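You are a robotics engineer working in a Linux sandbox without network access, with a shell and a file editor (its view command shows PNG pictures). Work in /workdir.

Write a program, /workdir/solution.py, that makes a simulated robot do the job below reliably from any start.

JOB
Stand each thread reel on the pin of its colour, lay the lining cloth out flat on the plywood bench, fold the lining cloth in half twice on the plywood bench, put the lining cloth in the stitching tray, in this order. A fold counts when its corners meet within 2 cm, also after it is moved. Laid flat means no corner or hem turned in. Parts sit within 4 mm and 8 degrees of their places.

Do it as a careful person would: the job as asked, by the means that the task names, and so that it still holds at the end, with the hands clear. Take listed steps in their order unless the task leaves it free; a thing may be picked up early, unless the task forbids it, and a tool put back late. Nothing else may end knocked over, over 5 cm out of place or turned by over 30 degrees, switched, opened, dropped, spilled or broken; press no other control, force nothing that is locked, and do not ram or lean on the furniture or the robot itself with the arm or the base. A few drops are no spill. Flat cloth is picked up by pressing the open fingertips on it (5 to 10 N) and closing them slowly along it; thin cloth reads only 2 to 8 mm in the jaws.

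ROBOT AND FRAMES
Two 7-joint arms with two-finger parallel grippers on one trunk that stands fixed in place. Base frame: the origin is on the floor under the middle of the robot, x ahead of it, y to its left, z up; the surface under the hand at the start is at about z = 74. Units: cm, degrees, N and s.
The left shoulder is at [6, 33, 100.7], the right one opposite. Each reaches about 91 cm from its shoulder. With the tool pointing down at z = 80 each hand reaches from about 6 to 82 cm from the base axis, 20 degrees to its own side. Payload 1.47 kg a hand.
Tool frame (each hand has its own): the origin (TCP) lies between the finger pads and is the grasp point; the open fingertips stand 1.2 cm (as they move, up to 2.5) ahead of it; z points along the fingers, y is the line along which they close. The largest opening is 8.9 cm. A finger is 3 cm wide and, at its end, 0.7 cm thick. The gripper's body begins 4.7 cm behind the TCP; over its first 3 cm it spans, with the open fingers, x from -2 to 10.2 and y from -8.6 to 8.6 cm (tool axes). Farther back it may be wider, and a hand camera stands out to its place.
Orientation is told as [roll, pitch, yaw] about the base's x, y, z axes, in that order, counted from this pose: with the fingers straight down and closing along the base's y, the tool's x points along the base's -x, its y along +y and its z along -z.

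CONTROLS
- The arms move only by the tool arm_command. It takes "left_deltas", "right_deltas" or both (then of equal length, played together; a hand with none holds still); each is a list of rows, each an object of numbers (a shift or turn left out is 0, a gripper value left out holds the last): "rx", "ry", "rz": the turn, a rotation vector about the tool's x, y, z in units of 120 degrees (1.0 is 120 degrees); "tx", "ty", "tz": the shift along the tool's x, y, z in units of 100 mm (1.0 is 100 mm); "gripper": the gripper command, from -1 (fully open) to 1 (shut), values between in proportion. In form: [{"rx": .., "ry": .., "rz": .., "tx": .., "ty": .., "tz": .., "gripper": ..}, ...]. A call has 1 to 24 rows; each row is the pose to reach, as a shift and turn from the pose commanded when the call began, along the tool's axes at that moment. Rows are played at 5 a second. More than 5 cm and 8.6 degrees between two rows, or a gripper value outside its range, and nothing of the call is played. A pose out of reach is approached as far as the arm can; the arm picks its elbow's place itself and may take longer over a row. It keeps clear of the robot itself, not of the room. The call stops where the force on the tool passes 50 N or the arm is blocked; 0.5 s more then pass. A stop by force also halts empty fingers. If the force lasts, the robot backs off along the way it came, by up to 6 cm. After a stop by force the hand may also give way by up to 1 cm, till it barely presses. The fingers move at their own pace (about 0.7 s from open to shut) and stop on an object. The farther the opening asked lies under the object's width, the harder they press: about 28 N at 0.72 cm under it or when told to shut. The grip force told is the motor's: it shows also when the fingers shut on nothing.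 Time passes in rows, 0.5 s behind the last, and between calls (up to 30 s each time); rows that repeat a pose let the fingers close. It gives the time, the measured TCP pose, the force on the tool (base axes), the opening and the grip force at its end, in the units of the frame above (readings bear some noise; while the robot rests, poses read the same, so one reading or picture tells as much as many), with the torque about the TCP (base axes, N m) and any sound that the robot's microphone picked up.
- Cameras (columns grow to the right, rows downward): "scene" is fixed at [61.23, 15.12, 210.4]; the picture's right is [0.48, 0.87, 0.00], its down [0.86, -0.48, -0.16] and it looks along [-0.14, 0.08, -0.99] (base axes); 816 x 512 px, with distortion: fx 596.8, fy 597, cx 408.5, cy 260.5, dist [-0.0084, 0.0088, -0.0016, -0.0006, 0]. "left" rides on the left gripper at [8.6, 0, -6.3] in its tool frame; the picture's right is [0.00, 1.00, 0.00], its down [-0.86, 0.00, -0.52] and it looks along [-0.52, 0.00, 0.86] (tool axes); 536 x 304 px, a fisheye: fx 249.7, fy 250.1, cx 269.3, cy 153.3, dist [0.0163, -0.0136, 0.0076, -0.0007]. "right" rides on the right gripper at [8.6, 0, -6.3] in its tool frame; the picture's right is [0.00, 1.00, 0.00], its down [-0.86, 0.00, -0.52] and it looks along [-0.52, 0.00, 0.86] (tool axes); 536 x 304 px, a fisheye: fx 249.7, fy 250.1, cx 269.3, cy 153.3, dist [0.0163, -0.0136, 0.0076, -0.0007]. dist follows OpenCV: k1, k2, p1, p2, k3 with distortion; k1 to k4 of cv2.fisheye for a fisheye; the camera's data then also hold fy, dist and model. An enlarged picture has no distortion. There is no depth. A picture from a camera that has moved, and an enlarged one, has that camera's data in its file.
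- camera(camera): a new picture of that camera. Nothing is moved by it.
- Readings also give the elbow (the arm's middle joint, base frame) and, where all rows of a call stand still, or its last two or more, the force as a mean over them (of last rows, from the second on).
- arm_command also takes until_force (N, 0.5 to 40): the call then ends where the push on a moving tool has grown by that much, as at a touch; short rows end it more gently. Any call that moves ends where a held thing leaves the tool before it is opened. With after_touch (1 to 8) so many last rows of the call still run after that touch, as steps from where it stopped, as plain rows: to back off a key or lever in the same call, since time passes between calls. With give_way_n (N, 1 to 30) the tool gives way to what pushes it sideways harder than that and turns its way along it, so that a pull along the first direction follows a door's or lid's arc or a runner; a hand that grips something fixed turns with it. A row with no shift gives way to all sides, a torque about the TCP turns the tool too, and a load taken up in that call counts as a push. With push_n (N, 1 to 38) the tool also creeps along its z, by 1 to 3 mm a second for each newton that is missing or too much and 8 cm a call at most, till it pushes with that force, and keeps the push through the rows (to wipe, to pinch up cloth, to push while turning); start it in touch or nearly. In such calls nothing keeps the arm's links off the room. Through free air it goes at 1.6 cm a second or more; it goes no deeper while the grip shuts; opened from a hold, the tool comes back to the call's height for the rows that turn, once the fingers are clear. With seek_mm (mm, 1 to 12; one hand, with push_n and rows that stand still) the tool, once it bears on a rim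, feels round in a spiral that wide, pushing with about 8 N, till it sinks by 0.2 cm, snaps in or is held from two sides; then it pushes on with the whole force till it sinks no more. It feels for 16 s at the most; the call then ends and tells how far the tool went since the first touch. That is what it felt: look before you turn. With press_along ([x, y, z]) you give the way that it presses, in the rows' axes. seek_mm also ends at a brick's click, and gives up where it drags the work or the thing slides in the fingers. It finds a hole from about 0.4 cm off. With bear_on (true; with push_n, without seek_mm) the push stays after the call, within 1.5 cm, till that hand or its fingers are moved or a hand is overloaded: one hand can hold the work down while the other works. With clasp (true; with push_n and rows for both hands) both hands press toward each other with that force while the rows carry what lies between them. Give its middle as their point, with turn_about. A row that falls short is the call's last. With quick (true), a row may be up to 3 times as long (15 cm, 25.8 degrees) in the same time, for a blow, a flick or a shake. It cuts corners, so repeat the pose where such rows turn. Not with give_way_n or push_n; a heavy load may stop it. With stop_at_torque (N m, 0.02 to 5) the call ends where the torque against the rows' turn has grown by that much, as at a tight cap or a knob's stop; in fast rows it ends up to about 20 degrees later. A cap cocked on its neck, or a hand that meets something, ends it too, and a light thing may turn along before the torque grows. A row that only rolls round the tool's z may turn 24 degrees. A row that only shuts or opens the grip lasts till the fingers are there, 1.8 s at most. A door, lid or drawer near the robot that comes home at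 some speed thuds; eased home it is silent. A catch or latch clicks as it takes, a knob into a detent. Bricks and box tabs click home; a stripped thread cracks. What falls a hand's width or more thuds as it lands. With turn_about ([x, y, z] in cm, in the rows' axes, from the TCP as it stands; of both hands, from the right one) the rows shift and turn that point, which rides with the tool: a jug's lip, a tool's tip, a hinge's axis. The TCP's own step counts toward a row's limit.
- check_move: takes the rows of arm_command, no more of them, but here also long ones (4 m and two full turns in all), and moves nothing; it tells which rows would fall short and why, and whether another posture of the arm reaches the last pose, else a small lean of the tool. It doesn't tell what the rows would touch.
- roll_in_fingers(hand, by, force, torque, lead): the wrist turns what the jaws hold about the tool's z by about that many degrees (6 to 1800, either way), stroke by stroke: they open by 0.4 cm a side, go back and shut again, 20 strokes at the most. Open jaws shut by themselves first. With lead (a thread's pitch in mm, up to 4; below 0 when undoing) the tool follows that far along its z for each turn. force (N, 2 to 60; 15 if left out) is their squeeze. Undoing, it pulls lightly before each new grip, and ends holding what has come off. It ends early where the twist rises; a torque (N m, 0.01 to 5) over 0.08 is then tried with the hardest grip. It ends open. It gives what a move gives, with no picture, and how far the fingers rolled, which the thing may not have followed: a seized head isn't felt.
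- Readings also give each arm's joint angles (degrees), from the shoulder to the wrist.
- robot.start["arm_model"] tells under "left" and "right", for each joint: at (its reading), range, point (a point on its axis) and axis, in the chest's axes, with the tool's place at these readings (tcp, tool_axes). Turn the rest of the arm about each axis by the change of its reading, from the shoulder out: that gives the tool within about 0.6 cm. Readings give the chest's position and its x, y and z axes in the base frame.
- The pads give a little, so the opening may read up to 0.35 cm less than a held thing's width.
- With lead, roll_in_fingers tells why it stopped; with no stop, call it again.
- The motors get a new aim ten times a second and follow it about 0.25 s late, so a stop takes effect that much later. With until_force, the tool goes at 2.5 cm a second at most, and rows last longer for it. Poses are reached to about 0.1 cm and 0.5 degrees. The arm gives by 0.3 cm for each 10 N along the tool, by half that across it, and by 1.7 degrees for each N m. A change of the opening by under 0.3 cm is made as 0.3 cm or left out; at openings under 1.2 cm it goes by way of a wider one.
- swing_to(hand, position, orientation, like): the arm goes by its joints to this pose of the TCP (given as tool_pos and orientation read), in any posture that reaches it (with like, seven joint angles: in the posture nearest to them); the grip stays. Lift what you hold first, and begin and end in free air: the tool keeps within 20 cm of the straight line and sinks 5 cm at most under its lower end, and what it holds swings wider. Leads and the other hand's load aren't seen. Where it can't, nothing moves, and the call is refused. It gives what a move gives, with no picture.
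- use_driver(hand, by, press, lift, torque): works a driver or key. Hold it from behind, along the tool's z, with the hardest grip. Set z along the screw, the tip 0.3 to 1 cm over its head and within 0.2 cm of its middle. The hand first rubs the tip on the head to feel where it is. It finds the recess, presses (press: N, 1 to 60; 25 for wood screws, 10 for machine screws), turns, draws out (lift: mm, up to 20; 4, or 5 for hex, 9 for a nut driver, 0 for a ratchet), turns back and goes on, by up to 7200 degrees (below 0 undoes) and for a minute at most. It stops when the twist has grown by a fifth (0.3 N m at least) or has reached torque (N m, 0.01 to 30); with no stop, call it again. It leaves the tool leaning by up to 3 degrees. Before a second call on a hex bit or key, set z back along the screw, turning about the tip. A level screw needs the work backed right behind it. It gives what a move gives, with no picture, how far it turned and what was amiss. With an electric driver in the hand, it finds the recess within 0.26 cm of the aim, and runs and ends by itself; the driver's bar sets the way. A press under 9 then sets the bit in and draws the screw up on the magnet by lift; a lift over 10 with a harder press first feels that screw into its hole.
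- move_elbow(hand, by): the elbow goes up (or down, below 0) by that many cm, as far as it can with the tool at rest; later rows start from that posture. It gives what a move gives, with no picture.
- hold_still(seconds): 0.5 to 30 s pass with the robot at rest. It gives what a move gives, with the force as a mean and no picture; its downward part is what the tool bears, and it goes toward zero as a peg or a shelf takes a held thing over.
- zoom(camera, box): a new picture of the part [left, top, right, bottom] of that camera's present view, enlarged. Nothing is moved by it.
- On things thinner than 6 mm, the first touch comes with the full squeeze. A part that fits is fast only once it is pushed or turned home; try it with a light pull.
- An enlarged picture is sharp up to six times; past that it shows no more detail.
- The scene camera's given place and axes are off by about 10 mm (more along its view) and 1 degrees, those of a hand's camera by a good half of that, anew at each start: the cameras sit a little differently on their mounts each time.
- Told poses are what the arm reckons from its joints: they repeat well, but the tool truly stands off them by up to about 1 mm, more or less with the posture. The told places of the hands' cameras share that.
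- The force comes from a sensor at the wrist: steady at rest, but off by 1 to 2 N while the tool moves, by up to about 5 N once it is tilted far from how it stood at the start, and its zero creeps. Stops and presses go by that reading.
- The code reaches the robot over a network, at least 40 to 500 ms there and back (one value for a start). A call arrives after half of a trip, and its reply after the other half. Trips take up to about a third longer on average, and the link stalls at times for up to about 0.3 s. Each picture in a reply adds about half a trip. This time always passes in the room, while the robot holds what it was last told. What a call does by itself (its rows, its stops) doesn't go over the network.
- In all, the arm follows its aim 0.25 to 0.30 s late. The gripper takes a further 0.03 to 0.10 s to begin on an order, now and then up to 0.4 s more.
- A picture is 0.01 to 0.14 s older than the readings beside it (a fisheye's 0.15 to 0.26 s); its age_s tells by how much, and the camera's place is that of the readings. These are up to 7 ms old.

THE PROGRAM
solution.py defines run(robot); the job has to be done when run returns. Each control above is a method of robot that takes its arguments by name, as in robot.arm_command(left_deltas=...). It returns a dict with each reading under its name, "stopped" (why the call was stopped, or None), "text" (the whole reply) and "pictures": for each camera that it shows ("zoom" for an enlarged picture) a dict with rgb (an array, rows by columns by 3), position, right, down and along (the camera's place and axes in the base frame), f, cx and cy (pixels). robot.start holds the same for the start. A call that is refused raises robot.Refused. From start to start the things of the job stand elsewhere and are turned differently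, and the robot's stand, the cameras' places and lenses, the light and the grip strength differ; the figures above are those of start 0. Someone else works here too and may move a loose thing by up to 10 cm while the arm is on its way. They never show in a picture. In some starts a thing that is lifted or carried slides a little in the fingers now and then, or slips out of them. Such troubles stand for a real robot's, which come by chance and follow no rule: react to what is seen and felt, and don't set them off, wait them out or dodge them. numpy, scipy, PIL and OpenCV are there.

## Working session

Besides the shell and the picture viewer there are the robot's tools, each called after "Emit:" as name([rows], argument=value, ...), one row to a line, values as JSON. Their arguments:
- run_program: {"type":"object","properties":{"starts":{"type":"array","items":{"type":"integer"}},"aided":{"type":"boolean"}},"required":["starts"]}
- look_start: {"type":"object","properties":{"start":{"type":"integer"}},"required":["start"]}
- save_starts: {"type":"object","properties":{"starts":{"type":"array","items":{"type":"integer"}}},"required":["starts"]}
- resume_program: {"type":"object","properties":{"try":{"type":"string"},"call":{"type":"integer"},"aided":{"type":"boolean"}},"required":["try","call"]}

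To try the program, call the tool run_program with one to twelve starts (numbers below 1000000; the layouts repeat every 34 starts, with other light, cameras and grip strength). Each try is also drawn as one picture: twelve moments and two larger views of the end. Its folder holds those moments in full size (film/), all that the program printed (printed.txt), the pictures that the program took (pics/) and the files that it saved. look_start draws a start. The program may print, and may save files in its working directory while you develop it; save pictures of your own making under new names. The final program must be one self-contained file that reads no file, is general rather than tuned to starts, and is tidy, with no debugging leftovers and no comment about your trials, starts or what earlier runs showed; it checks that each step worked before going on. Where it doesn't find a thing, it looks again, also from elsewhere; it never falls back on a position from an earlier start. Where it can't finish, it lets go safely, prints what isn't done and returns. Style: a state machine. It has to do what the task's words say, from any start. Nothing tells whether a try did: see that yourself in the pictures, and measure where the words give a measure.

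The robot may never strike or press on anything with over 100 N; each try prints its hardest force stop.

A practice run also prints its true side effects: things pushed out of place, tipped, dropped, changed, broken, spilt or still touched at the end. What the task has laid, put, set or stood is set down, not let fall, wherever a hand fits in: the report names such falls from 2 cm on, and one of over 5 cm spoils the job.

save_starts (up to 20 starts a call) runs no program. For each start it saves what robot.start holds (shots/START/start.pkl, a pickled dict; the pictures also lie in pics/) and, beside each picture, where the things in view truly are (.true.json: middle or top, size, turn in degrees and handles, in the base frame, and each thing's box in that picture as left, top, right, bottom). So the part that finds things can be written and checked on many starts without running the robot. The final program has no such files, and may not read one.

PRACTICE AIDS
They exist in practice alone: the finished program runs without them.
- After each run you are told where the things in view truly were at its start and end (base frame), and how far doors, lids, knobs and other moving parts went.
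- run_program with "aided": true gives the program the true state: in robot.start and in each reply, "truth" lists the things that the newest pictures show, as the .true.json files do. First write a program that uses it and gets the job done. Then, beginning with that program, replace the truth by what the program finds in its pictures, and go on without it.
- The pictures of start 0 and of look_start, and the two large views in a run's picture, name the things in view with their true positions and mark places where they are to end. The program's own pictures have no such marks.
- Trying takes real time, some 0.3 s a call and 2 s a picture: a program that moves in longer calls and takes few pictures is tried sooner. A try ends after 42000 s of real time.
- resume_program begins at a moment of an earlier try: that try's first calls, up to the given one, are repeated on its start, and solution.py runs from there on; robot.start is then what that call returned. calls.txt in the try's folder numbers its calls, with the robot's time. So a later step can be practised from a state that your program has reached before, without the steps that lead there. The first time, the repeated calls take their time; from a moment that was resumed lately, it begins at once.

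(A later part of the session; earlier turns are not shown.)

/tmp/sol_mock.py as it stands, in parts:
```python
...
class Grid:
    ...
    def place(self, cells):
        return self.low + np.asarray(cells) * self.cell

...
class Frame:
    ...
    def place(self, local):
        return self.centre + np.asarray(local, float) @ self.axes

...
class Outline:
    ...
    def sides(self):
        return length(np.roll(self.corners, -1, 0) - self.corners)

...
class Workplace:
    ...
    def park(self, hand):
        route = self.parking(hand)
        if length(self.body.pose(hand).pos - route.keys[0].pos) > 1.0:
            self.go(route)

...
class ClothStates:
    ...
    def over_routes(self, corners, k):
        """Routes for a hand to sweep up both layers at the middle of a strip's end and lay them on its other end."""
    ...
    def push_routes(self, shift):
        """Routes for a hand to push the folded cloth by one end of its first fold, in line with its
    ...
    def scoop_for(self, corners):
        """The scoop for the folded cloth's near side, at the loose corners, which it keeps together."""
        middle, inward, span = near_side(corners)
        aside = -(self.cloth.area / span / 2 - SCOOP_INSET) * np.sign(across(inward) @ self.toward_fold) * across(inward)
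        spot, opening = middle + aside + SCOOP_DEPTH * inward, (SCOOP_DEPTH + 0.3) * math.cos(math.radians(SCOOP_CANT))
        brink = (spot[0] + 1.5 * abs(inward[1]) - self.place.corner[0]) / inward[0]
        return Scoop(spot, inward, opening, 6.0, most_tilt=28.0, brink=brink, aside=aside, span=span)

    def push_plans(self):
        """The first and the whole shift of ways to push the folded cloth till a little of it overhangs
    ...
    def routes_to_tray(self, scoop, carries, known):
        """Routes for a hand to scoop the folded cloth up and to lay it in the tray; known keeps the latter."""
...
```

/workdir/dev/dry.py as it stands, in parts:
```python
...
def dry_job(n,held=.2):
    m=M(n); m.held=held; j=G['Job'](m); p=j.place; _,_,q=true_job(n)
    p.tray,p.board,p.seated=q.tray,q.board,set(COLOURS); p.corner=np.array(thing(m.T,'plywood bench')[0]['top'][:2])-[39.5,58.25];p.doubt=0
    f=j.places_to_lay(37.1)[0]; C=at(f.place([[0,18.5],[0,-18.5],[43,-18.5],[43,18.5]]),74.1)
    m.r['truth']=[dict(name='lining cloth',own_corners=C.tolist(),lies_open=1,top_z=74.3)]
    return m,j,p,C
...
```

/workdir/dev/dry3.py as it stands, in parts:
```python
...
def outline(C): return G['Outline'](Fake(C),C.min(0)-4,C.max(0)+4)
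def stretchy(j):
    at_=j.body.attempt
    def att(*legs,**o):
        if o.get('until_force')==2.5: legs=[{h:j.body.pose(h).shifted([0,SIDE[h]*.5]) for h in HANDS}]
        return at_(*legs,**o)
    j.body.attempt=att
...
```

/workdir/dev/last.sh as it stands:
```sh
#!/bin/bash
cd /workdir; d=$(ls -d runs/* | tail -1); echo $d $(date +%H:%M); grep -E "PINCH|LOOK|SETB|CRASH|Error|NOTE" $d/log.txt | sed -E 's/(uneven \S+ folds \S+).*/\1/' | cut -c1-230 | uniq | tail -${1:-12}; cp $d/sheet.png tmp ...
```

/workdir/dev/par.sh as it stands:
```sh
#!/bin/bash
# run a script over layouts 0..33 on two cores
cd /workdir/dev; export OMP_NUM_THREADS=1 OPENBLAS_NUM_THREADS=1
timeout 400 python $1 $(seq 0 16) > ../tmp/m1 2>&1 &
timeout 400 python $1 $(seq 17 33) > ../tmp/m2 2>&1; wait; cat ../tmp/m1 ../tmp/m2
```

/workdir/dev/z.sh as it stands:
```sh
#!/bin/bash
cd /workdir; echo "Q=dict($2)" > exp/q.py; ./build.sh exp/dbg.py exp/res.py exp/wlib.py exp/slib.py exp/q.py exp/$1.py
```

```bash
cd /workdir/dev; SOL=/tmp/sol_mock.py ./par.sh dry12.py | sed -E 's/pat[lr]*\([0-9]+s\) \| //; s/room//g' | cut -c1-330
```

```text
0 | 20 | f1D n3 [34. 39.]/98 free1(1s) | f2 -14 l l7 1.5 L31 s5 | p[-0. -4.]o8 | p[-3. 10.]o8 | D l l0 3.5 y60 (0, 45, 0) L15 s3 r2.1(3s) | f2 14 l l7 1.5 L17 s5 | p[-7. 17.]o8 | p[-1.  8.]o8 | D l l28 0.4 y48 (0, 45, 0) L32 s3 r1.4(7s)
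1 | 20 | f1D n1 [33. 11.]/90 free3(1s) | f2 14 l l0 1.7 L30 s5 | p[-5. 20.]o8 | D l l16 0.6 y15 (0, 30, 20) L28 s0 r1.0(2s) | f2 -14 l l7 1.3 L31 s5 | p[ -5. -20.]o8 | D l l0 0.4 y8 (0, 45, 0) L0 s3 r2.0(2s)
2 | 25 | f1D n1 [38.  4.]/90 free3(1s) | f2 14 r l0 1.8 L30 s5 | p[-5. 20.]o8 | D r l0 2.9 y8 (0, 45, 0) L0 s3 r0.8(2s) | f2 -14 l l7 2.2 L31 s5 | p[ -5. -20.]o8 | D r l0 2.9 y1 (0, 45, 0) L15 s3 r2.1(2s)
3 | 20 | f1D n1 [33.  9.]/90 free3(1s) | f2 -14 l l7 1.8 L31 s5 | p[ -5. -20.]o8 | D r l0 0.4 y6 (0, 45, 0) L15 s3 r1.4(2s) | f2 14 l l0 1.0 L15 s5 | p[-5. 18.]o8 | p[ 0. -2.]o8 | D r l0 0.4 y9 (0, 45, 0) L0 s3 r0.7(6s)
4 | 25 | f1D n1 [40. 18.]/98 free2(1s) | f2 14 l l0 1.9 L30 s5 | p[-9. 21.]o0 | D l l28 0.4 y23 (0, 30, 0) L28 s3 r1.1(2s) | f2 -14 l l0 1.3 L30 s5 | p[ -5. -31.]o0 | D l l0 2.8 y3 (0, 45, 0) L0 s0 r2.1(1s)
5 | 20 | f1D n1 [33.  1.]/90 free3(1s) | f2 -14 l l0 2.3 L30 s5 | p[ -5. -20.]o8 | D r l0 0.4 y-2 (0, 30, 20) L20 s0 r0.1(7s) | f2 14 r l0 3.6 L30 s5 | p[-5. 20.]o8 | D r l7 0.4 y5 (0, 45, 0) L7 s3 r0.7(4s)
6 | 20 | f1D n1 [33.  7.]/90 free3(1s) | f2 -14 l l7 2.3 L31 s5 | p[ -5. -20.]o8 | D r l0 0.4 y4 (0, 45, 0) L0 s3 r0.7(2s) | f2 14 l l0 1.4 L15 s5 | p[-5. 20.]o8 | D r l7 0.1 y11 (0, 45, 0) L17 s3 r1.7(2s)
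7 | 20 | f1D n1 [33.  5.]/90 free3(1s) | f2 14 r l7 0.9 L7 s5 | p[-5. 20.]o8 | D r l0 0.1 y9 (0, 45, 0) L15 s3 r1.3(1s) | f2 14 r l7 0.9 L7 s5 | p[-5. 20.]o8 | D r l0 0.1 y9 (0, 45, 0) L15 s3 r1.3(1s)
8 | 25 | f1D n1 [37. 10.]/90 free2(1s) | f2 14 l l0 1.3 L30 s5 | p[-4. 16.]o8 | D r l0 3.0 y10 (0, 45, 0) L0 s3 r3.2(2s) | f2 -14 l l7 0.0 L31 s5 | p[ -4. -16.]o0 | D r l0 3.0 y11 (0, 45, 0) L15 s3 r2.1(2s)
9 | 25 | f1D n1 [38.  0.]/90 free3(1s) | f2 -14 l l0 1.3 L30 s5 | p[ -5. -20.]o8 | D r l0 2.9 y-3 (0, 45, 0) L0 s3 r1.9(3s) | f2 14 l l0 0.8 L15 s5 | p[-5. 20.]o8 | D r l0 2.3 y4 (0, 45, 0) L15 s3 r1.3(2s)
10 | 20 | f1D n1 [33.  5.]/90 free3(1s) | f2 -14 l l0 1.8 L30 s5 | p[ -5. -20.]o8 | D r l0 0.4 y2 (0, 45, 0) L0 s3 r3.1(2s) | f2 14 r l0 1.0 L15 s5 | p[-5. 20.]o8 | D r l0 0.5 y9 (0, 45, 0) L15 s3 r1.6(2s)
11 | 20 | f1D n1 [33. 13.]/90 free3(1s) | f2 14 l l0 1.5 L30 s5 | p[-5. 18.]o8 | D l l16 0.5 y15 (0, 30, 20) L25 s0 r0.5(3s) | f2 -14 l l7 1.2 L31 s5 | p[ -5. -20.]o8 | D l l7 0.6 y10 (0, 45, 0) L7 s3 r0.8(1s)
12 | 25 | f1D n1 [38.  1.]/90 free3(1s) | f2 -14 l l0 1.5 L30 s5 | p[ -5. -20.]o8 | D r l0 2.8 y-3 (0, 30, 20) L21 s3 r2.0(7s) | f2 14 r l0 4.1 L30 s5 | p[-5. 20.]o8 | D r l0 2.2 y5 (0, 30, 20) L20 s3 r0.9(5s)
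13 | 25 | f1D n1 [38. 12.]/90 free3(1s) | f2 -14 l l0 1.9 L30 s5 | p[ -5. -20.]o8 | D l l0 3.0 y9 (0, 45, 0) L15 s3 r0.2(1s) | f2 14 l l0 1.2 L15 s5 | p[-5. 20.]o8 | D r l7 0.9 y16 (0, 45, 0) L17 s3 r1.7(2s)
14 | 25 | f1D n1 [38.  6.]/90 free3(1s) | f2 -14 l l0 4.1 L30 s5 | p[ -5. -20.]o8 | D r l0 3.0 y3 (0, 45, 0) L15 s3 r0.6(2s) | f2 14 l l0 3.4 L30 s5 | p[-5. 20.]o8 | D r l0 3.0 y10 (0, 45, 0) L0 s3 r0.8(2s)
15 | 20 | f1D n1 [33.  3.]/90 free3(1s) | f2 14 r l7 1.0 L17 s5 | p[-5. 20.]o8 | D r l0 0.4 y7 (0, 45, 0) L15 s3 r1.3(2s) | f2 -14 r l7 1.5 L7 s5 | p[ -5. -20.]o8 | D r l0 0.5 y-0 (0, 45, 0) L15 s3 r1.6(2s)
16 | 25 | f1D n1 [37. 10.]/90 free2(1s) | f2 14 l l0 2.1 L30 s5 | p[-4. 16.]o8 | D r l0 3.0 y10 (0, 45, 0) L0 s3 r0.8(2s) | f2 -14 l l7 0.9 L31 s5 | p[ -4. -16.]o8 | D r l0 3.0 y11 (0, 45, 0) L15 s3 r1.4(2s)
17 | 25 | f1D n1 [38. 10.]/90 free3(1s) | f2 -14 l l7 0.0 L31 s5 | p[ -5. -20.]o0 | D r l0 1.1 y7 (0, 45, 0) L15 s3 r1.7(2s) | f2 14 l l0 1.3 L15 s5 | p[-5. 20.]o8 | D r l16 1.8 y14 (0, 45, 0) L22 s3 r1.8(4s)
18 | 25 | f1D n1 [36.  7.]/90 free1(1s) | f2 14 l l0 1.8 L30 s5 | p[-3. 12.]o8 | D r l7 2.1 y3 (0, 45, 0) L7 s0 r3.3(3s) | f2 -14 l l7 1.0 L31 s5 | p[ -3. -12.]o0 | D r l0 3.0 y11 (0, 45, 0) L0 s0 r0.3(2s)
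19 | 25 | f1D n1 [38. 12.]/90 free3(1s) | f2 -14 l l0 3.2 L30 s5 | p[ -5. -20.]o8 | D r l0 2.9 y9 (0, 45, 0) L15 s3 r1.9(2s) | f2 14 l l0 1.2 L15 s5 | p[-5. 20.]o8 | D r l7 1.0 y16 (0, 45, 0) L17 s3 r1.5(2s)
20 | 25 | f1D n1 [38.  9.]/90 free3(1s) | f2 -14 l l0 0.8 L30 s5 | p[ -5. -20.]o8 | D r l0 2.9 y6 (0, 45, 0) L0 s3 r0.5(2s) | f2 14 l l16 0.3 L34 s5 | p[-5. 20.]o8 | D r l0 1.6 y13 (0, 45, 0) L15 s3 r1.5(2s)
21 | 25 | f1D n1 [38. 10.]/90 free3(1s) | f2 -14 l l0 3.5 L30 s5 | p[ -5. -20.]o8 | D r l0 3.0 y7 (0, 45, 0) L15 s3 r1.4(2s) | f2 14 l l0 3.0 L30 s5 | p[-5. 20.]o8 | D r l0 1.4 y14 (0, 45, 0) L15 s3 r2.0(2s)
22 | 25 | f1D n1 [38.  0.]/90 free3(1s) | f2 -14 l l0 1.3 L30 s5 | p[ -5. -20.]o8 | D r l0 2.9 y-3 (0, 45, 0) L15 s3 r1.3(2s) | f2 14 r l7 0.5 L31 s5 | p[-5. 20.]o8 | D r l0 2.3 y4 (0, 45, 0) L15 s3 r1.3(2s)
23 | 20 | f1D n1 [32.  3.]/90 free-1(1s) | f2 -14 r l0 0.7 L0 s5 | p[ -4. -16.]o0 | D r l0 0.4 y4 (0, 45, 0) L15 s3 r2.0(2s) | f2 -14 r l0 0.7 L0 s5 | p[ -4. -16.]o0 | D r l0 0.4 y4 (0, 45, 0) L15 s3 r2.0(2s)
24 | 25 | f1D n1 [38.  2.]/90 free3(1s) | f2 14 r l0 1.5 L30 s5 | p[-5. 20.]o8 | D r l7 2.3 y6 (0, 45, 0) L17 s3 r2.1(2s) | f2 -14 l l7 2.9 L31 s5 | p[ -5. -20.]o8 | D r l0 2.9 y-1 (0, 45, 0) L0 s3 r1.2(3s)
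25 | 20 | f1D n1 [33.  0.]/90 free3(1s) | f2 14 r l0 3.3 L30 s5 | p[-5. 20.]o8 | D r l0 0.4 y4 (0, 45, 0) L0 s0 r1.7(2s) | f2 -14 l l16 2.2 L34 s5 | p[ -5. -20.]o8 | D r l0 0.4 y-3 (0, 45, 0) L0 s3 r0.5(2s)
26 | 25 | f1D n1 [38. 14.]/90 free3(1s) | f2 -14 l l0 2.7 L30 s5 | p[ -5. -20.]o8 | D l l0 2.9 y11 (0, 45, 0) L0 s0 r2.0(1s) | f2 14 l l0 3.7 L30 s5 | p[-5. 20.]o8 | D r l7 0.4 y18 (0, 45, 0) L17 s3 r0.9(1s)
27 | 25 | f1D n1 [38. 10.]/90 free3(1s) | f2 14 l l16 0.8 L16 s5 | Setback('NOPUSH [38.  1.]') | f2 14 l l16 0.8 L16 s5 | Setback('NOPUSH [38.  1.]')
28 | 20 | f1D n1 [33. 16.]/90 free3(1s) | f2 14 l l0 1.3 L30 s5 | p[-5. 20.]o8 | D l l28 0.4 y20 (0, 30, 20) L42 s0 r1.0(2s) | f2 -14 l l16 0.9 L34 s5 | p[ -5. -20.]o8 | D l l28 0.4 y13 (0, 30, 0) L32 s3 r0.0(2s)
29 | 20 | f1D n1 [33.  5.]/90 free3(1s) | f2 -14 l l0 1.9 L30 s5 | p[ -5. -20.]o8 | D r l0 0.4 y2 (0, 45, 0) L15 s3 r0.9(2s) | f2 14 l l0 2.6 L30 s5 | p[-5. 20.]o8 | D r l0 0.4 y9 (0, 45, 0) L0 s3 r3.3(2s)
30 | 20 | f1D n1 [32. 20.]/90 free2(1s) | f2 -14 l l16 0.1 L34 s5 | p[ -4. -16.]o0 | D l l28 0.4 y21 (0, 45, 0) L32 s3 r1.7(2s) | f2 -14 l l16 0.1 L34 s5 | p[ -4. -16.]o0 | D l l28 0.4 y21 (0, 45, 0) L32 s3 r1.7(2s)
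31 | 25 | f1D n1 [38. -1.]/90 free3(1s) | f2 -14 l l0 2.8 L15 s5 | p[ -5. -20.]o8 | D r l0 2.9 y-4 (0, 45, 0) L0 s3 r1.7(3s) | f2 14 r l0 1.7 L15 s5 | p[-5. 20.]o8 | D r l0 2.9 y3 (0, 45, 0) L15 s3 r1.0(2s)
32 | 25 | f1D n1 [37. 28.]/90 free2(1s) | Setback('NOF2') | Setback('NOF2')
33 | 25 | f1D n1 [38. 16.]/90 free3(1s) | f2 14 l l0 2.4 L30 s5 | p[-5. 20.]o8 | D l l28 0.4 y20 (0, 30, 0) L28 s0 r2.7(2s) | f2 -14 l l7 2.5 L31 s5 | p[ -5. -20.]o8 | D l l7 3.1 y13 (0, 45, 0) L17 s3 r0.2(1s)
```

```bash
cd /workdir; dev/z.sh u3 "steps=4,pat=1,film=0"; cat exp/res.py | head -60; cat exp/slib.py | head -60
```

```text
MOMENTS={}
MOMENTS['074_start9:122']={'cams': {'scene': [[-0.21596368973652835, 0.04055866839079676, 0.6812712704215488, -0.2229467222302335, 0.0552974086418969, -0.1062363853677146, 0.0653566537030294], [5.014997959136963, 0.1335315704345703, -0.25928258895874023]], 'left': [[0.09870690356005093, 0.9216045625161126, -0.03303291600039953, 0.15161193917917107, -0.12573934084722244, 0.3318802428645862, 0.2491022734102416], [5.097259044647217, 0.09584808349609375, -0.23841094970703125]], 'right': [[-0.11344922754574518, -0.3581884857477035, -0.9625799193264681, -0.29259338964681575, 0.3102936893722169, -0.6274643839801365, -0.11096712366936703], [5.106330394744873, 0.12088155746459961, -0.2480168342590332]]}, 'corner': [25.0, -62.5], 'tray': [55.601643259671015, -36.00890767462269, 105.53908657446229], 'board': [44.0, 35.5, 177.0], 't': 304.3}
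MOMENTS['074_start32:179']={'cams': {'scene': [[0.277321978345881, 0.06489311372100348, -0.18080779937544644, 0.7050039121823751, 0.1612905022180133, 0.3469699459719965, -0.17061666056348562], [4.905487060546875, 0.13815021514892578, -0.299405574798584]], 'left': [[-0.14861234750045538, 0.1692335179842617, -0.11342600818124139, -0.3152805360912884, -0.4632320077690259, 0.8618330546926947, 0.4163827206746871], [4.859783172607422, 0.16589689254760742, -0.293912410736084]], 'right': [[0.19191732174754675, -0.3301173385837855, -1.2743309909535474, -0.008993146244459656, 0.2098118360886102, -0.15986776316375256, 0.0051013087052572785], [4.862411022186279, 0.18739748001098633, -0.3248610496520996]]}, 'corner': [25.0, -42.5], 'tray': [53.11064933909741, -10.409366455192396, 7.413727708055446], 'board': [47.5, 54.5, 3.0], 't': 406.0}
MOMENTS['074_start5:216']={'cams': {'scene': [[0.07368781446741858, -0.3595487007710693, -0.5987874752417756, 0.11489562728034729, 0.022894358193211426, -0.07769147635853808, -0.3276561250592184], [4.791478633880615, 0.1849222183227539, -0.3395071029663086]], 'left': [[-0.18455007019458078, 0.034282086326187455, 0.12429204040879671, -0.6716565609199654, 0.6509815649521132, 0.4043058800512257, 0.20395851166636664], [4.977148532867432, 0.14864063262939453, -0.32811594009399414]], 'right': [[0.2238312442914681, 0.06205854258006558, -0.4391114333988637, -0.07903568789039558, -0.1873455469640734, 0.6201322386470305, -0.08066795424008477], [4.882306098937988, 0.18610239028930664, -0.3502025604248047]]}, 'corner': [20.0, -57.5], 'tray': [68.58261330176707, -28.12411858908636, 43.97932777467706], 'board': [40.0, 40.5, 3.0], 't': 496.6}
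MOMENTS['074_start32:203']={'cams': {'scene': [[0.277321978345881, 0.06489311372100348, -0.18080779937544644, 0.7050039121823751, 0.1612905022180133, 0.3469699459719965, -0.17061666056348562], [4.905487060546875, 0.13815021514892578, -0.299405574798584]], 'left': [[-0.14861234750045538, 0.1692335179842617, -0.11342600818124139, -0.3152805360912884, -0.4632320077690259, 0.8618330546926947, 0.4163827206746871], [4.859783172607422, 0.16589689254760742, -0.293912410736084]], 'right': [[0.19191732174754675, -0.3301173385837855, -1.2743309909535474, -0.008993146244459656, 0.2098118360886102, -0.15986776316375256, 0.0051013087052572785], [4.862411022186279, 0.18739748001098633, -0.3248610496520996]]}, 'corner': [25.0, -42.5], 'tray': [53.11064933909741, -10.409366455192396, 7.413727708055446], 'board': [47.5, 54.5, 3.0], 't': 481.2}
MOMENTS['084_start9:165']={**MOMENTS['074_start9:122'],'t':400.}
MOMENTS['086_start9:x']={**MOMENTS['074_start9:122'],'t':470.}
class _Proxy:
    def __init__(s,r,start): s._r,s.start=r,start
    def __getattr__(s,k): return getattr(s._r,k)
def resumed(robot):
    st=dict(robot.start); st.update(robot.hold_still(seconds=.5)); pics={}
    for c in('left','right','scene'):
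        r=robot.camera(camera=c); pics[c]=r['pictures'][c]
    st['pictures']=pics; st['truth']=r.get('truth',[])
    name=Q.get('m') or min(MOMENTS,key=lambda k:abs(MOMENTS[k]['t']+2-st['time_s'])); M=MOMENTS[name]; log('MOMENT',name,st['time_s'])
    global find_bench,_t0
    _t0=_time.time()
    fb=find_bench; find_bench=lambda v:np.array(M['corner'])
    j=Job(_Proxy(robot,st)); p=j.place; find_bench=fb
    for c,(e,w) in M['cams'].items(): p.cameras[c].error=np.array(e); p.cameras[c].wood=np.array(w,np.float32)
    p.doubt=0.; p.tray=Frame(np.array(M['tray'][:2]),M['tray'][2]); p.board=M['board'] and Frame(np.array(M['board'][:2]),M['board'][2])
    for t in truth(j.body,'stitching tray'):
        if 'centre' in t and length(np.array(t['centre'][:2])-p.tray.centre)>1.5: log('TRAY MOVED',t)
    for c,t in zip(COLOURS,truth(j.body,'thread reel')):
        if t['centre'][2]>78.5: p.seated=set(COLOURS)
        else: p.standing[c]=np.array(t['centre'])+[0,0,2.8]
    _json.dump({k:v for k,v in M.items() if k!='t'},open('calib.json','w'))
    j.begin_cloth(); _cloth[0]=1
    return name,j
def CT(j): return np.array(cloth_truth(j.body)['own_corners'])
def run(robot):
    try: experiment(*resumed(robot))
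    except _Watchdog: print('WATCHDOG')
    except Exception: log('CRASH',_tb.format_exc()); print(_tb.format_exc()[-600:])

def look(j,tag):
    nxt=j.enter(j.look_at_cloth); note(j,tag); snap_scene(j,tag); return nxt
def about_anchor(turn,anchor,inward,opening,cant):
    pose=turn.leaning(cant*inward); y=pose.axes[:,1]; y=y*np.sign(y[:2]@inward)
    return pose.to(anchor-opening/2*y-tip_ahead(opening)*pose.axes[:,2])
def push(j,over=2.1,force=4.):
    C=j.cloth.corners; M=side_middles(C); k=int(np.argmin(M[:,0])); along=unit(C[k-1]-C[k-2]); inward=unit(M[k-2]-M[k])
    dist=M[k][0]-(j.place.corner[0]-over); gap=1.2
    pinch=Pinch(M[k-2]+(1.5+gap)*inward,along,8.,force,most_tilt=7)
    R=cheapest(j.cloth_routes({h:j.slide_options(h,[pinch],-(dist/inward[0]+gap)*inward)}) for h in HANDS)
    j.slide(R)
def scoop(j,depth=3.6,cant=28.,force=6.,lean=30.,back_cant=0.):
    b=j.body; C=j.cloth.corners; M=side_middles(C); k=int(np.argmin(M[:,0])); u=across(unit(C[k-3]-C[k])); span=length(M[k-2]-M[k])
    A=at(M[k]+depth*u,BENCH_Z+.3); c=math.cos(math.radians(cant)); o0=(depth+.8)*c; o1=(depth-.3)*c
    bay=j.place.tray.place(TRAY_BAY); hang=span-depth+1.5; R=None
    for _,back,gate,quarter in sorted(j.entries(A[:2],-u),key=lambda e:length(e[2]-A[:2])+25*(e[3]==1)):
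        half,over=TRAY_BAY_HALF[quarter%2],(SEATED_TOP_Z if quarter==1 else TRAY_RIM_Z)+6.5
        goal=bay-(half-depth-min(3.,2*half-span-2.5))*back; plans=[]
        path=[(gate-2*back,SEATED_TOP_Z+hang,0.),(gate-2*back,BENCH_Z+hang+.5,10.),(gate-9*back,over+3,lean),(bay+(half-6.5)*back,over+1,lean),(goal+2.5*back,TRAY_FLOOR_Z+4.,lean),(goal,TRAY_FLOOR_Z+1.,lean)]
        for h in HANDS:
            opts=[]
            for side,tilt,other in itertools.product((90,-90),(0,10,-10,20,-20),(0,1)):
                turn=b.arm[h].unwound(Pose.tilted(A,bearing(u)+side,0.)); sw=wrap(bearing(-back)-bearing(-u)); sw-=360*np.sign(sw)*other
                if tilt: continue
                g=about_anchor(turn,A,u,o0,cant); up=about_anchor(turn,A,u,0.,0.)
                keys=[g.shifted([3.,0,0]).at_height(TRAVEL_Z),g.shifted(-3*g.axes[:,2]),g,up,up.shifted(at(1.*u,5.)),up.shifted(at(6*u,hang)),up.shifted(at(8*u,hang+7.))]
                keys+=[Pose(A,turn.heading+sw,tuple(-l*back)).touching(at(p,z)) for p,z,l in path]
                opened=keys[-1].touching(at(goal+0*back,TRAY_FLOOR_Z+1.),3.)
                opts.append((abs(sw)/20,keys+[opened,opened.at_height(TRAVEL_Z)],turn))
            plans.append(j.cloth_routes({h:opts}))
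        R=cheapest(plans)
        if R: break
    if not R: log('NOTE no route'); return
    r,=R; h=r.hand; turn=r.note; K=r.keys; j.place.park(OTHER[h]); j.place.go(r)
    b.move({h:K[1],'open':{h:o0}}); free=b.force(h)[2]; b.move({h:K[2]},speed=4.); log('NOTE push',b.force(h)[2]-free); snap(j,h,'down')
    A2=A-UP*ARM_GIVE*max(force-(b.force(h)[2]-free),-5)
    def rows(a,bb,n,A=A2): return [(about_anchor(turn,A,u,o,cc),o) for o,cc in np.linspace(a,bb,n)]
    t=rows((o0,cant),(o0,cant),2)+rows((o0,cant),(o1,cant),4)+rows((o1,cant),(o1,back_cant),7)
    b.check(b.play({h:t},{h:K[2]})); snap(j,h,f'upright F{b.force(h)[2]-free:.0f}'); note(j,'upright')
    t2=rows((o1,back_cant),(.8,0),7)+rows((.5,0),(0,0),4,A+.2*UP)
    b.check(b.play({h:t2},{h:t[-1][0]})); snap(j,h,f'w{b.opening(h)}'); note(j,'shut'); j.holding={h:None}
    b.attempt({h:K[4],'speed':6.},*[{h:p} for p in K[5:7]],speed=10.); snap(j,h,'hang',(108,40,428,280)); note(j,'hang')
    b.attempt(*[{h:p} for p in K[7:-2]],speed=10.); snap(j,h,'in',(108,40,428,280)); note(j,'in')
    j.release({h:K[-3]},{h:K[-2]},3.)
```

Emit:
resume_program(try="084_start9", call=165, aided=true)

```text
start 9: the program ran to its end; ended at 531 s after 53 calls; force stops 0; side effects: none; picture: runs/088_start9/film.png
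truly, at the start (base frame, cm): stitching tray middle [55.5, -36.1, 76.7], turned 106.0 degrees; thread reel middle [40.3, 48.7, 76.8], turned 136.0 degrees; thread reel middle [60.4, 38.8, 76.8], turned 157.0 degrees; thread reel middle [43.8, 34.9, 77.7], turned -94.0 degrees; thread reel middle [50.0, 34.4, 77.7], turned -94.0 degrees; thread reel middle [37.8, 26.0, 76.8], turned 85.0 degrees; lining cloth middle [52.6, 5.1, 76.2], its own corners [[56.8, 11.5, 74.1], [63.7, 3.3, 74.8], [47.3, -6.2, 74.1], [41.2, 14.5, 74.1]], 27% lying open; plywood bench top [64.5, -4.3, 74.0], turned -90.0 degrees; stitching tray top [58.9, -35.1, 74.5], turned 106.0 degrees; reel board middle [43.8, 34.9, 74.4], turned -94.0 degrees
truly, at the end (base frame, cm): stitching tray middle [55.5, -36.1, 76.7], turned 106.0 degrees; thread reel middle [40.3, 48.7, 76.8], turned 136.0 degrees; thread reel middle [60.4, 38.8, 76.8], turned 157.0 degrees; thread reel middle [43.8, 34.9, 77.7], turned -94.0 degrees; thread reel middle [50.0, 34.4, 77.7], turned -94.0 degrees; thread reel middle [58.0, 45.5, 76.8], turned 111.0 degrees; lining cloth middle [55.6, -35.7, 74.9], its own corners [[66.0, -43.7, 75.0], [66.1, -44.6, 74.8], [66.7, -42.9, 75.9], [65.8, -44.5, 75.2]], 27% lying open; plywood bench top [64.5, -4.3, 74.0], turned -90.0 degrees; stitching tray top [58.9, -35.1, 74.5], turned 106.0 degrees; reel board middle [43.8, 34.9, 74.4], turned -94.0 degrees
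```

```bash
cd /workdir; dev/last.sh 30
```

```text
runs/088_start9 07:26
  LOOK #4 area 409 sides [18.61 21.18 19.28 21.54] uneven 0.7 folds 2
NOTE start S 1.8 23.8,4.3,74.3 23.9,4.9,74.2 23.7,4.1,75.8 24.1,5.0,74.6 75.8 [8.01, 3.52]
  LOOK #17 area 410 sides [18.61 21.3  19.23 21.6 ] uneven 0.7 folds 2
NOTE pat S 1.2 23.9,4.4,74.3 23.9,4.9,74.2 23.5,4.3,75.2 24.1,5.1,74.6 75.3 [0.0, 3.52]
  PINCH right spot [27.53  2.91] in -1 ridge True open 4.228616793536588 F 6.0 h89 lean [0. 0.] -> w 0.35
  LOOK #36 area 409 sides [21.75 19.04 21.06 18.87] uneven 0.6 folds 2
NOTE put_in_tray S 2.5 65.5,-43.6,75.5 65.8,-44.4,75.0 65.9,-42.9,77.0 65.4,-44.3,75.5 77.0 [0.0, 3.04]
  LOOK #48 area 414 sides [21.59 19.61 21.33 18.66] uneven 1.1 folds 3
NOTE pat_in_tray S 2.1 66.0,-43.7,75.0 66.1,-44.6,74.8 66.7,-42.9,75.9 65.8,-44.5,75.2 76.5 [0.0, 0.0]
```

```bash
cd /workdir; ls runs | tail -3; sed -n '/STATE put_in_tray/,$p' runs/088_start9/log.txt | cut -c1-210 | head -80
```

```text
086_start9
087_start9
088_start9
STATE put_in_tray
  #19 [446.7s real 88 cpu 2] swing  R [ 41.79 -33.7   96.31] h20 l[  4. -11.] w3.52 F[-0.3 -0.1 -0.5] T[-0.    0.07  0.01] dq 64 off 0.2
  #20 [449.3s real 90 cpu 2] swing  R [24.72  2.96 90.99] h89 l[20. -0.] w3.52 F[ 0.3 -0.4 -0.3] T[ 0.02  0.03 -0.01] dq 63 off 1.5
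  #21 [450.6s real 91 cpu 2] arm_c  R [24.74  2.93 82.55] h89 l[20. -0.] w4.25 F[ 0.  -0.1 -0.3] T[-0.01  0.01  0.  ]
      C 23.9,4.4,74.3 23.9,4.9,74.2 23.5,4.3,75.2 24.1,5.1,74.6 0.26 75.3
  #22 [453.7s real 94 cpu 2] arm_c {'until_force': 15.0} R [24.15  2.92 77.29] h89 l[20. -0.] w4.25 F[ 0.1  0.  -0.2] T[-0.01 -0.01 -0.  ]
      C 23.9,4.4,74.3 23.9,4.9,74.2 23.5,4.3,75.2 24.1,5.1,74.6 0.26 75.3
  #23 [455.3s real 97 cpu 2] arm_c  R [24.73  3.11 75.7 ] h89 l[20. -0.] w4.29 F[-1.4 -1.8  7.8] T[-0.26 -0.02  0.03]
      C 24.1,4.5,74.2 24.1,5.0,74.1 23.8,4.4,75.1 24.3,5.2,74.6 0.26 75.3
  #24 [466.9s real 159 cpu 2] arm_c  R [26.76  2.94 76.93] h89 l[ 0. -0.] w0.35 F[-0.1 -0.3 -0.1] T[0.   0.07 0.  ]
      C 26.7,4.2,76.1 26.7,4.7,76.0 26.9,3.9,77.8 26.8,5.0,75.9 0.25 77.8
  PINCH right spot [27.53  2.91] in -1 ridge True open 4.228616793536588 F 6.0 h89 lean [0. 0.] -> w 0.35
  #25 [468.2s real 168 cpu 2] arm_c  R [27.51  2.94 78.38] h89 l[ 0. -0.] w0.35 F[-0.1 -0.3 -0.2] T[-0.01  0.06  0.01]
      C 27.5,4.2,77.5 27.4,4.7,77.4 27.6,3.8,79.2 27.5,4.9,77.4 0.24 79.2
  #26 [469.9s real 178 cpu 2] arm_c  R [28.18  1.75 81.59] h80 l[1. 9.] w0.35 F[ 0.  -0.1 -0.5] T[-0.01  0.04 -0.01]
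      C 28.3,3.1,81.0 28.4,3.7,80.9 28.4,2.5,82.6 28.5,3.9,80.9 0.23 82.6
  #27 [473.5s real 197 cpu 2] arm_c  R [ 34.77  -7.08 108.72] h59 l[ 6. 17.] w0.35 F[ 0.2 -0.1 -0.7] T[ 0.03  0.02 -0.  ]
      C 35.4,-5.8,108.3 35.7,-5.3,108.4 35.2,-6.7,109.8 35.8,-5.2,108.4 0.09 109.8
  #28 [478.1s real 220 cpu 2] swing  R [ 38.24 -22.88 108.64] h-119 l[-22. -39.] w0.35 F[ 0.2  0.  -0.3] T[-0.05 -0.06 -0.03] dq 176 off 1.2
  TRAIL hands 1 dir -35 run 32 right [ 63.55 -42.46  75.5 ] h-74 l[0. 0.] hung h-119 l[-22. -39.]
  #29 [480.7s real 232 cpu 2] arm_c  R [ 38.25 -22.76 103.65] h-119 l[-22. -39.] w0.35 F[ 0.1  0.1 -0.3] T[-0.02 -0.07 -0.03]
      C 37.7,-23.8,103.8 37.2,-24.8,104.3 38.3,-22.4,104.8 37.3,-24.4,104.2 0.08 104.8
  #30 [486.5s real 265 cpu 2] arm_c  R [ 61.45 -43.05  80.9 ] h-74 l[ 0. -0.] w0.35 F[-0.3  0.3 -0.3] T[0.05 0.02 0.  ]
      C 61.8,-44.1,80.2 62.1,-45.0,79.8 61.5,-43.7,81.9 61.9,-44.8,80.0 0.24 81.9
  #31 [488.9s real 279 cpu 2] arm_c {'until_force': 15.0} R [ 63.53 -42.5   77.91] h-74 l[0. 0.] w0.35 F[ 0.  -0.3  0.3] T[-0.02 -0.06 -0.01]
      C 63.8,-43.5,77.1 64.2,-44.4,76.8 63.6,-43.1,78.9 64.0,-44.2,76.9 0.25 78.9
  #32 [491.7s real 290 cpu 2] arm_c  R [ 63.6  -42.52  77.87] h-74 l[-0. -0.] w3.04 F[-0.1  0.  -0.3] T[ 0.03 -0.01 -0.01]
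      C 65.1,-43.6,76.1 65.6,-44.4,75.6 64.7,-43.0,78.1 65.1,-44.4,76.0 0.26 78.1
  #33 [495.4s real 298 cpu 2] arm_c  R [ 50.32 -41.28  91.04] h-74 l[0. 0.] w3.04 F[ 0.  -0.3 -0.4] T[ 0.02 -0.08 -0.02]
      C 65.5,-43.6,75.5 65.8,-44.4,75.0 65.9,-42.9,77.0 65.4,-44.3,75.5 0.26 77.0
STATE look_at_cloth
  #34 [498.1s real 300 cpu 2] swing  R [ 20.97 -59.   101.05] h-45 l[-0.  0.] w3.04 F[ 0.1 -0.2  0. ] T[ 0.04 -0.04 -0.  ] dq 78 off 2.0
  #35 camera scene
  #36 zoom scene
  LOOK #36 area 409 sides [21.75 19.04 21.06 18.87] uneven 0.6 folds 2 stuck 0 (0.26, [[65.5, -43.6, 75.5], [65.8, -44.4, 75.0], [65.9, -42.9, 77.0], [65.4, -44.3, 75.5]])
NOTE put_in_tray S 2.5 65.5,-43.6,75.5 65.8,-44.4,75.0 65.9,-42.9,77.0 65.4,-44.3,75.5 77.0 [0.0, 3.04]
  #37 zoom scene
STATE pat_in_tray
  #38 [504.2s real 307 cpu 3] swing  R [ 60.38 -40.95  91.  ] h-79 l[-0.  0.] w3.04 F[-0.1 -0.4 -0.4] T[ 0.04 -0.08 -0.02] dq 85 off 0.4
  #39 [506.4s real 308 cpu 3] arm_c  R [ 60.49 -40.78  83.46] h-79 l[ 0. -0.] w0.0 F[-0.1  0.  -0.4] T[ 0.03 -0.03 -0.01]
      C 65.5,-43.6,75.5 65.8,-44.4,75.0 65.9,-42.9,77.0 65.4,-44.3,75.5 0.26 77.0
  #40 [509.3s real 310 cpu 3] arm_c {'until_force': 15.0} R [ 60.45 -40.94  78.68] h-79 l[ 0. -0.] w0.0 F[0.1 0.1 0.3] T[-0.01 -0.01 -0.01]
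      C 65.5,-43.6,75.5 65.8,-44.4,75.0 65.9,-42.9,77.0 65.4,-44.3,75.5 0.26 77.0
  #41 [510.8s real 315 cpu 3] arm_c  R [ 60.55 -40.94  77.29] h-79 l[0. 0.] w0.0 F[-1.5 -0.1  6.5] T[-0.08  0.03  0.  ]
      C 65.7,-43.6,75.0 65.9,-44.5,74.8 66.2,-42.9,76.5 65.6,-44.3,75.2 0.26 76.5
  #42 [516.6s real 335 cpu 3] arm_c  R [ 64.24 -40.2   79.25] h-79 l[-0.  0.] w0.0 F[ 0.1 -0.2 -0.2] T[ 0.   -0.06 -0.01]
      C 65.8,-43.7,75.0 66.0,-44.6,74.8 66.6,-42.9,76.0 65.7,-44.5,75.2 0.26 76.5
  #43 [522.4s real 352 cpu 3] arm_c  R [ 64.79 -42.71  77.45] h-79 l[-0.  0.] w0.0 F[ 0.3 -0.2  0.5] T[-0.04 -0.07 -0.02]
      C 65.9,-43.7,74.7 66.1,-44.6,74.6 66.9,-42.9,74.9 65.8,-44.5,74.9 0.27 76.5
  #44 [524.1s real 358 cpu 3] arm_c  R [ 64.72 -42.73  79.25] h-79 l[-0.  0.] w0.0 F[-0.2  0.2 -0.5] T[-0.    0.01 -0.01]
      C 66.0,-43.7,75.0 66.1,-44.6,74.8 66.7,-42.9,75.9 65.8,-44.5,75.2 0.27 76.5
  #45 [525.7s real 359 cpu 3] arm_c  R [ 64.77 -42.63  90.99] h-79 l[-0. -0.] w0.0 F[ 0.3 -0.1 -0.1] T[-0.03 -0.04 -0.02]
      C 66.0,-43.7,75.0 66.1,-44.6,74.8 66.7,-42.9,75.9 65.8,-44.5,75.2 0.27 76.5
STATE look_at_cloth
  #46 [528.5s real 361 cpu 3] swing  R [ 20.92 -59.   101.03] h-45 l[-0.  0.] w0.0 F[ 0.3 -0.2 -0.2] T[ 0.02 -0.06 -0.01] dq 83 off 1.9
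  #47 camera scene
  #48 zoom scene
  LOOK #48 area 414 sides [21.59 19.61 21.33 18.66] uneven 1.1 folds 3 stuck 0 (0.27, [[66.0, -43.7, 75.0], [66.1, -44.6, 74.8], [66.7, -42.9, 75.9], [65.8, -44.5, 75.2]])
NOTE pat_in_tray S 2.1 66.0,-43.7,75.0 66.1,-44.6,74.8 66.7,-42.9,75.9 65.8,-44.5,75.2 76.5 [0.0, 0.0]
  #49 zoom scene
```

View /workdir/tmp/a.png

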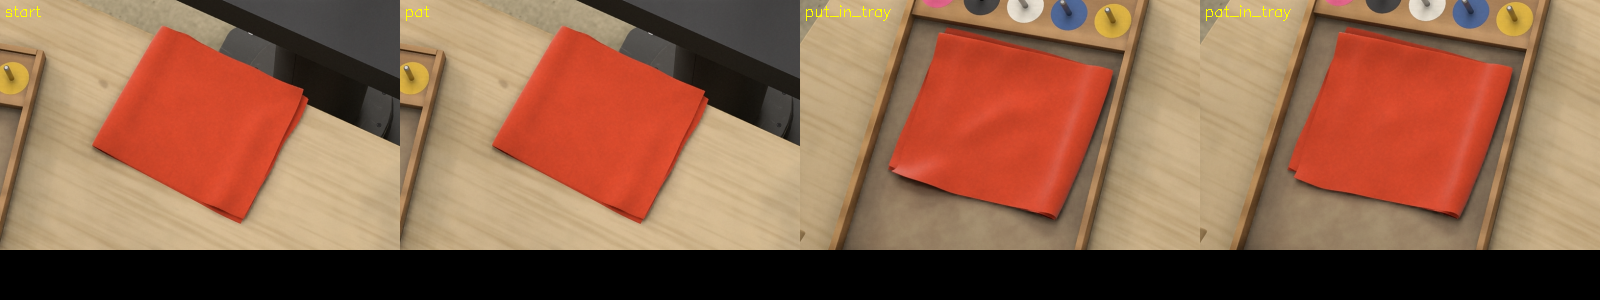

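```bash
cd /workdir/dev; cat why.py | head -60; cat > dry17.py <<'EOF'
from why import *
n=int(sys.argv[1])
m,j,p,C0=dry_job(n,.3); stretchy(j)
fr=G['Frame'](np.array([float(sys.argv[2]),float(sys.argv[3])]),90.); half=np.array([18.55,10.75])
S=fr.place(G['rectangle'](-half,half)); j.cloth=outline(S); park(p)
print(p.tray,p.board,p.corner,p.standing.keys(),p.seated)
rt=j.body.routes
def rt2(hand,options,*a,**k):
    r=rt(hand,options,*a,**k); print('   ',hand,len(options),len(options[0][1]) if options else 0,'->',len(r),[round(x.room,1) for x in sorted(r,key=lambda x:-x.room)[:5]]); return r
j.body.routes=rt2
for k in range(4):
    if j.cloth.sides[k]<30: print(k,G['side_of'](j.cloth.corners,k)); print(bool(j.over_routes(j.cloth.corners,k)))
EOF
SOL=/tmp/sol_mock.py python dry17.py 32 37 28
```

```text
from dry3 import *
def explain(j):
    """makes cloth_routes tell why it fails"""
    body=j.body; cr=j.cloth_routes
    def routes(options,*a,**how):
        R=cr(options,*a,**how); s=[]
        if not all(options.values()): print('    no grip',[h for h,o in options.items() if not o]); return R
        counts=G['leg_counts'](itertools.chain(*options.values())); ends=np.cumsum([0,*counts]); ok={}
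        for h,o in options.items():
            arm=body.arm[h]; first,reached=arm.solve([x[1][0] for x in o]*3,np.repeat(G['SWIVELS'],len(o))); oo=list(itertools.compress(o*3,reached))
            if how.get('onward'): oo=o; first=np.tile(body.joints(h),(len(o),1)); reached=np.ones(len(o),bool)
            post,_=arm.follow(first[reached],[G['between'](x[1],counts) for x in oo])
            pos=np.array([[p.pos for p in [x[1][0]]+G['between'](x[1],counts)] for x in oo])
            tcp=arm.tool(*arm.links(post.reshape(-1,7)))[0].reshape(pos.shape)
            good=(length(tcp-pos)<.3); rng=arm.in_range(post); room=body.room(h,post,a[0] if a else 5.5,j.place.blocks())
            def far(m): return np.where(m.all(1),ends[-1]+1,np.argmin(m,1))
            f=np.minimum(np.minimum(far(good),far(rng)),far(room>0)); b=f.argmax(); ok[h]=post[f>ends[-1]]
            if f[b]>ends[-1]: s.append(f'{h} ok {len(ok[h])}')
            else: i=f[b]; s.append(f'{h} fails leg {np.searchsorted(ends,i)} at {pos[b,i].round()} reach {good[b,i]:d} range {rng[b,i]:d} {post[b,i].round()} room {room[b,i]:.1f}')
        if not R and all(len(v) for v in ok.values()) and len(ok)==2:
            A=[G['apart'](body.arm['left'].balls(a,5.5),body.arm['right'].balls(b,5.5)) for a in ok['left'][:25] for b in ok['right'][:25]]
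            a=max(A,key=min); s.append(f'apart {a.min():.1f} leg {np.searchsorted(ends,a.argmin())}')
        print('   ',*s,'FOUND' if R else '',sep=' | '); return R
    j.cloth_routes=routes
Frame(centre=array([ 53. , -10.6]), yaw=7.0) Frame(centre=array([47.3, 54. ]), yaw=4.0) [ 25.   -42.55] dict_keys([]) {'black', 'blue', 'white', 'pink', 'yellow'}
1 (array([37.  ,  9.45]), array([-0.,  1.]))
    left 10 2 -> 10 [np.float64(-0.4), np.float64(-0.4), np.float64(-0.7), np.float64(-0.7), np.float64(-0.8)]
    right 10 2 -> 30 [np.float64(-0.4), np.float64(-0.4), np.float64(-0.4), np.float64(-0.4), np.float64(-0.4)]
False
3 (array([37.  , 46.45]), array([ 0., -1.]))
    left 10 2 -> 12 [np.float64(0.3), np.float64(0.3), np.float64(0.2), np.float64(0.2), np.float64(0.2)]
    left 54 11 -> 20 [np.float64(1.5), np.float64(1.4), np.float64(1.3), np.float64(1.3), np.float64(0.6)]
    right 10 2 -> 0 []
True
```

```bash
cd /workdir/dev; cat > dry18.py <<'EOF'
from why import *
n=int(sys.argv[1])
m,j,p,C0=dry_job(n,.3); stretchy(j)
c=np.array([float(sys.argv[2]),float(sys.argv[3])]); half=np.array([10.75,9.3])
S=G['rectangle'](c-half,c+half); j.cloth=outline(S); park(p); j.toward_fold=np.array([0,float(sys.argv[4])])
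print(p.tray,p.board,p.corner,p.tray.place([(a*14,b*19) for a in(1,-1) for b in (1,-1)]))
known={}
for first,whole in j.push_plans():
    pr=first.any() and j.push_routes(first + (0.3 if first @ j.toward_fold > 0 else 1.0) * G['unit'](first))
    print(first,whole,bool(pr),[bool(j.routes_to_tray(j.scoop_for(j.cloth.corners+whole),cs,known)) for cs in G['CARRIES']])
EOF
SOL=/tmp/sol_mock.py python dry18.py 27 38 1 1
```

```text
Frame(centre=array([ 54.3, -25.5]), yaw=89.0) Frame(centre=array([42.4, 36.6]), yaw=1.0) [ 25.   -62.55] [[ 35.55 -11.17]
 [ 73.54 -11.83]
 [ 35.06 -39.17]
 [ 73.05 -39.83]]
[-4.37 18.  ] [-4.37 18.  ] False [True, True, True]
[-4.37 20.  ] [-4.37 20.  ] False [True, True, True]
[-4.37 22.  ] [-4.37 22.  ] False [True, True, True]
[-4.37 16.  ] [-4.37 16.  ] False [True, True, True]
[-4.37 14.  ] [-4.37 14.  ] False [True, True, True]
[-1.94  8.  ] [-4.37 -2.  ] False [True, True, True]
[-2.43 10.  ] [-4.37  2.  ] False [True, True, True]
[-2.92 12.  ] [-4.37  6.  ] False [True, True, True]
[-3.4 14. ] [-4.37 10.  ] False [True, True, True]
[-2.19 10.  ] [-4.37 -0.  ] False [True, True, True]
[-2.63 12.  ] [-4.37  4.  ] False [True, True, True]
[-3.06 14.  ] [-4.37  8.  ] False [True, True, True]
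[-3.5 16. ] [-4.37 12.  ] False [True, True, True]
```

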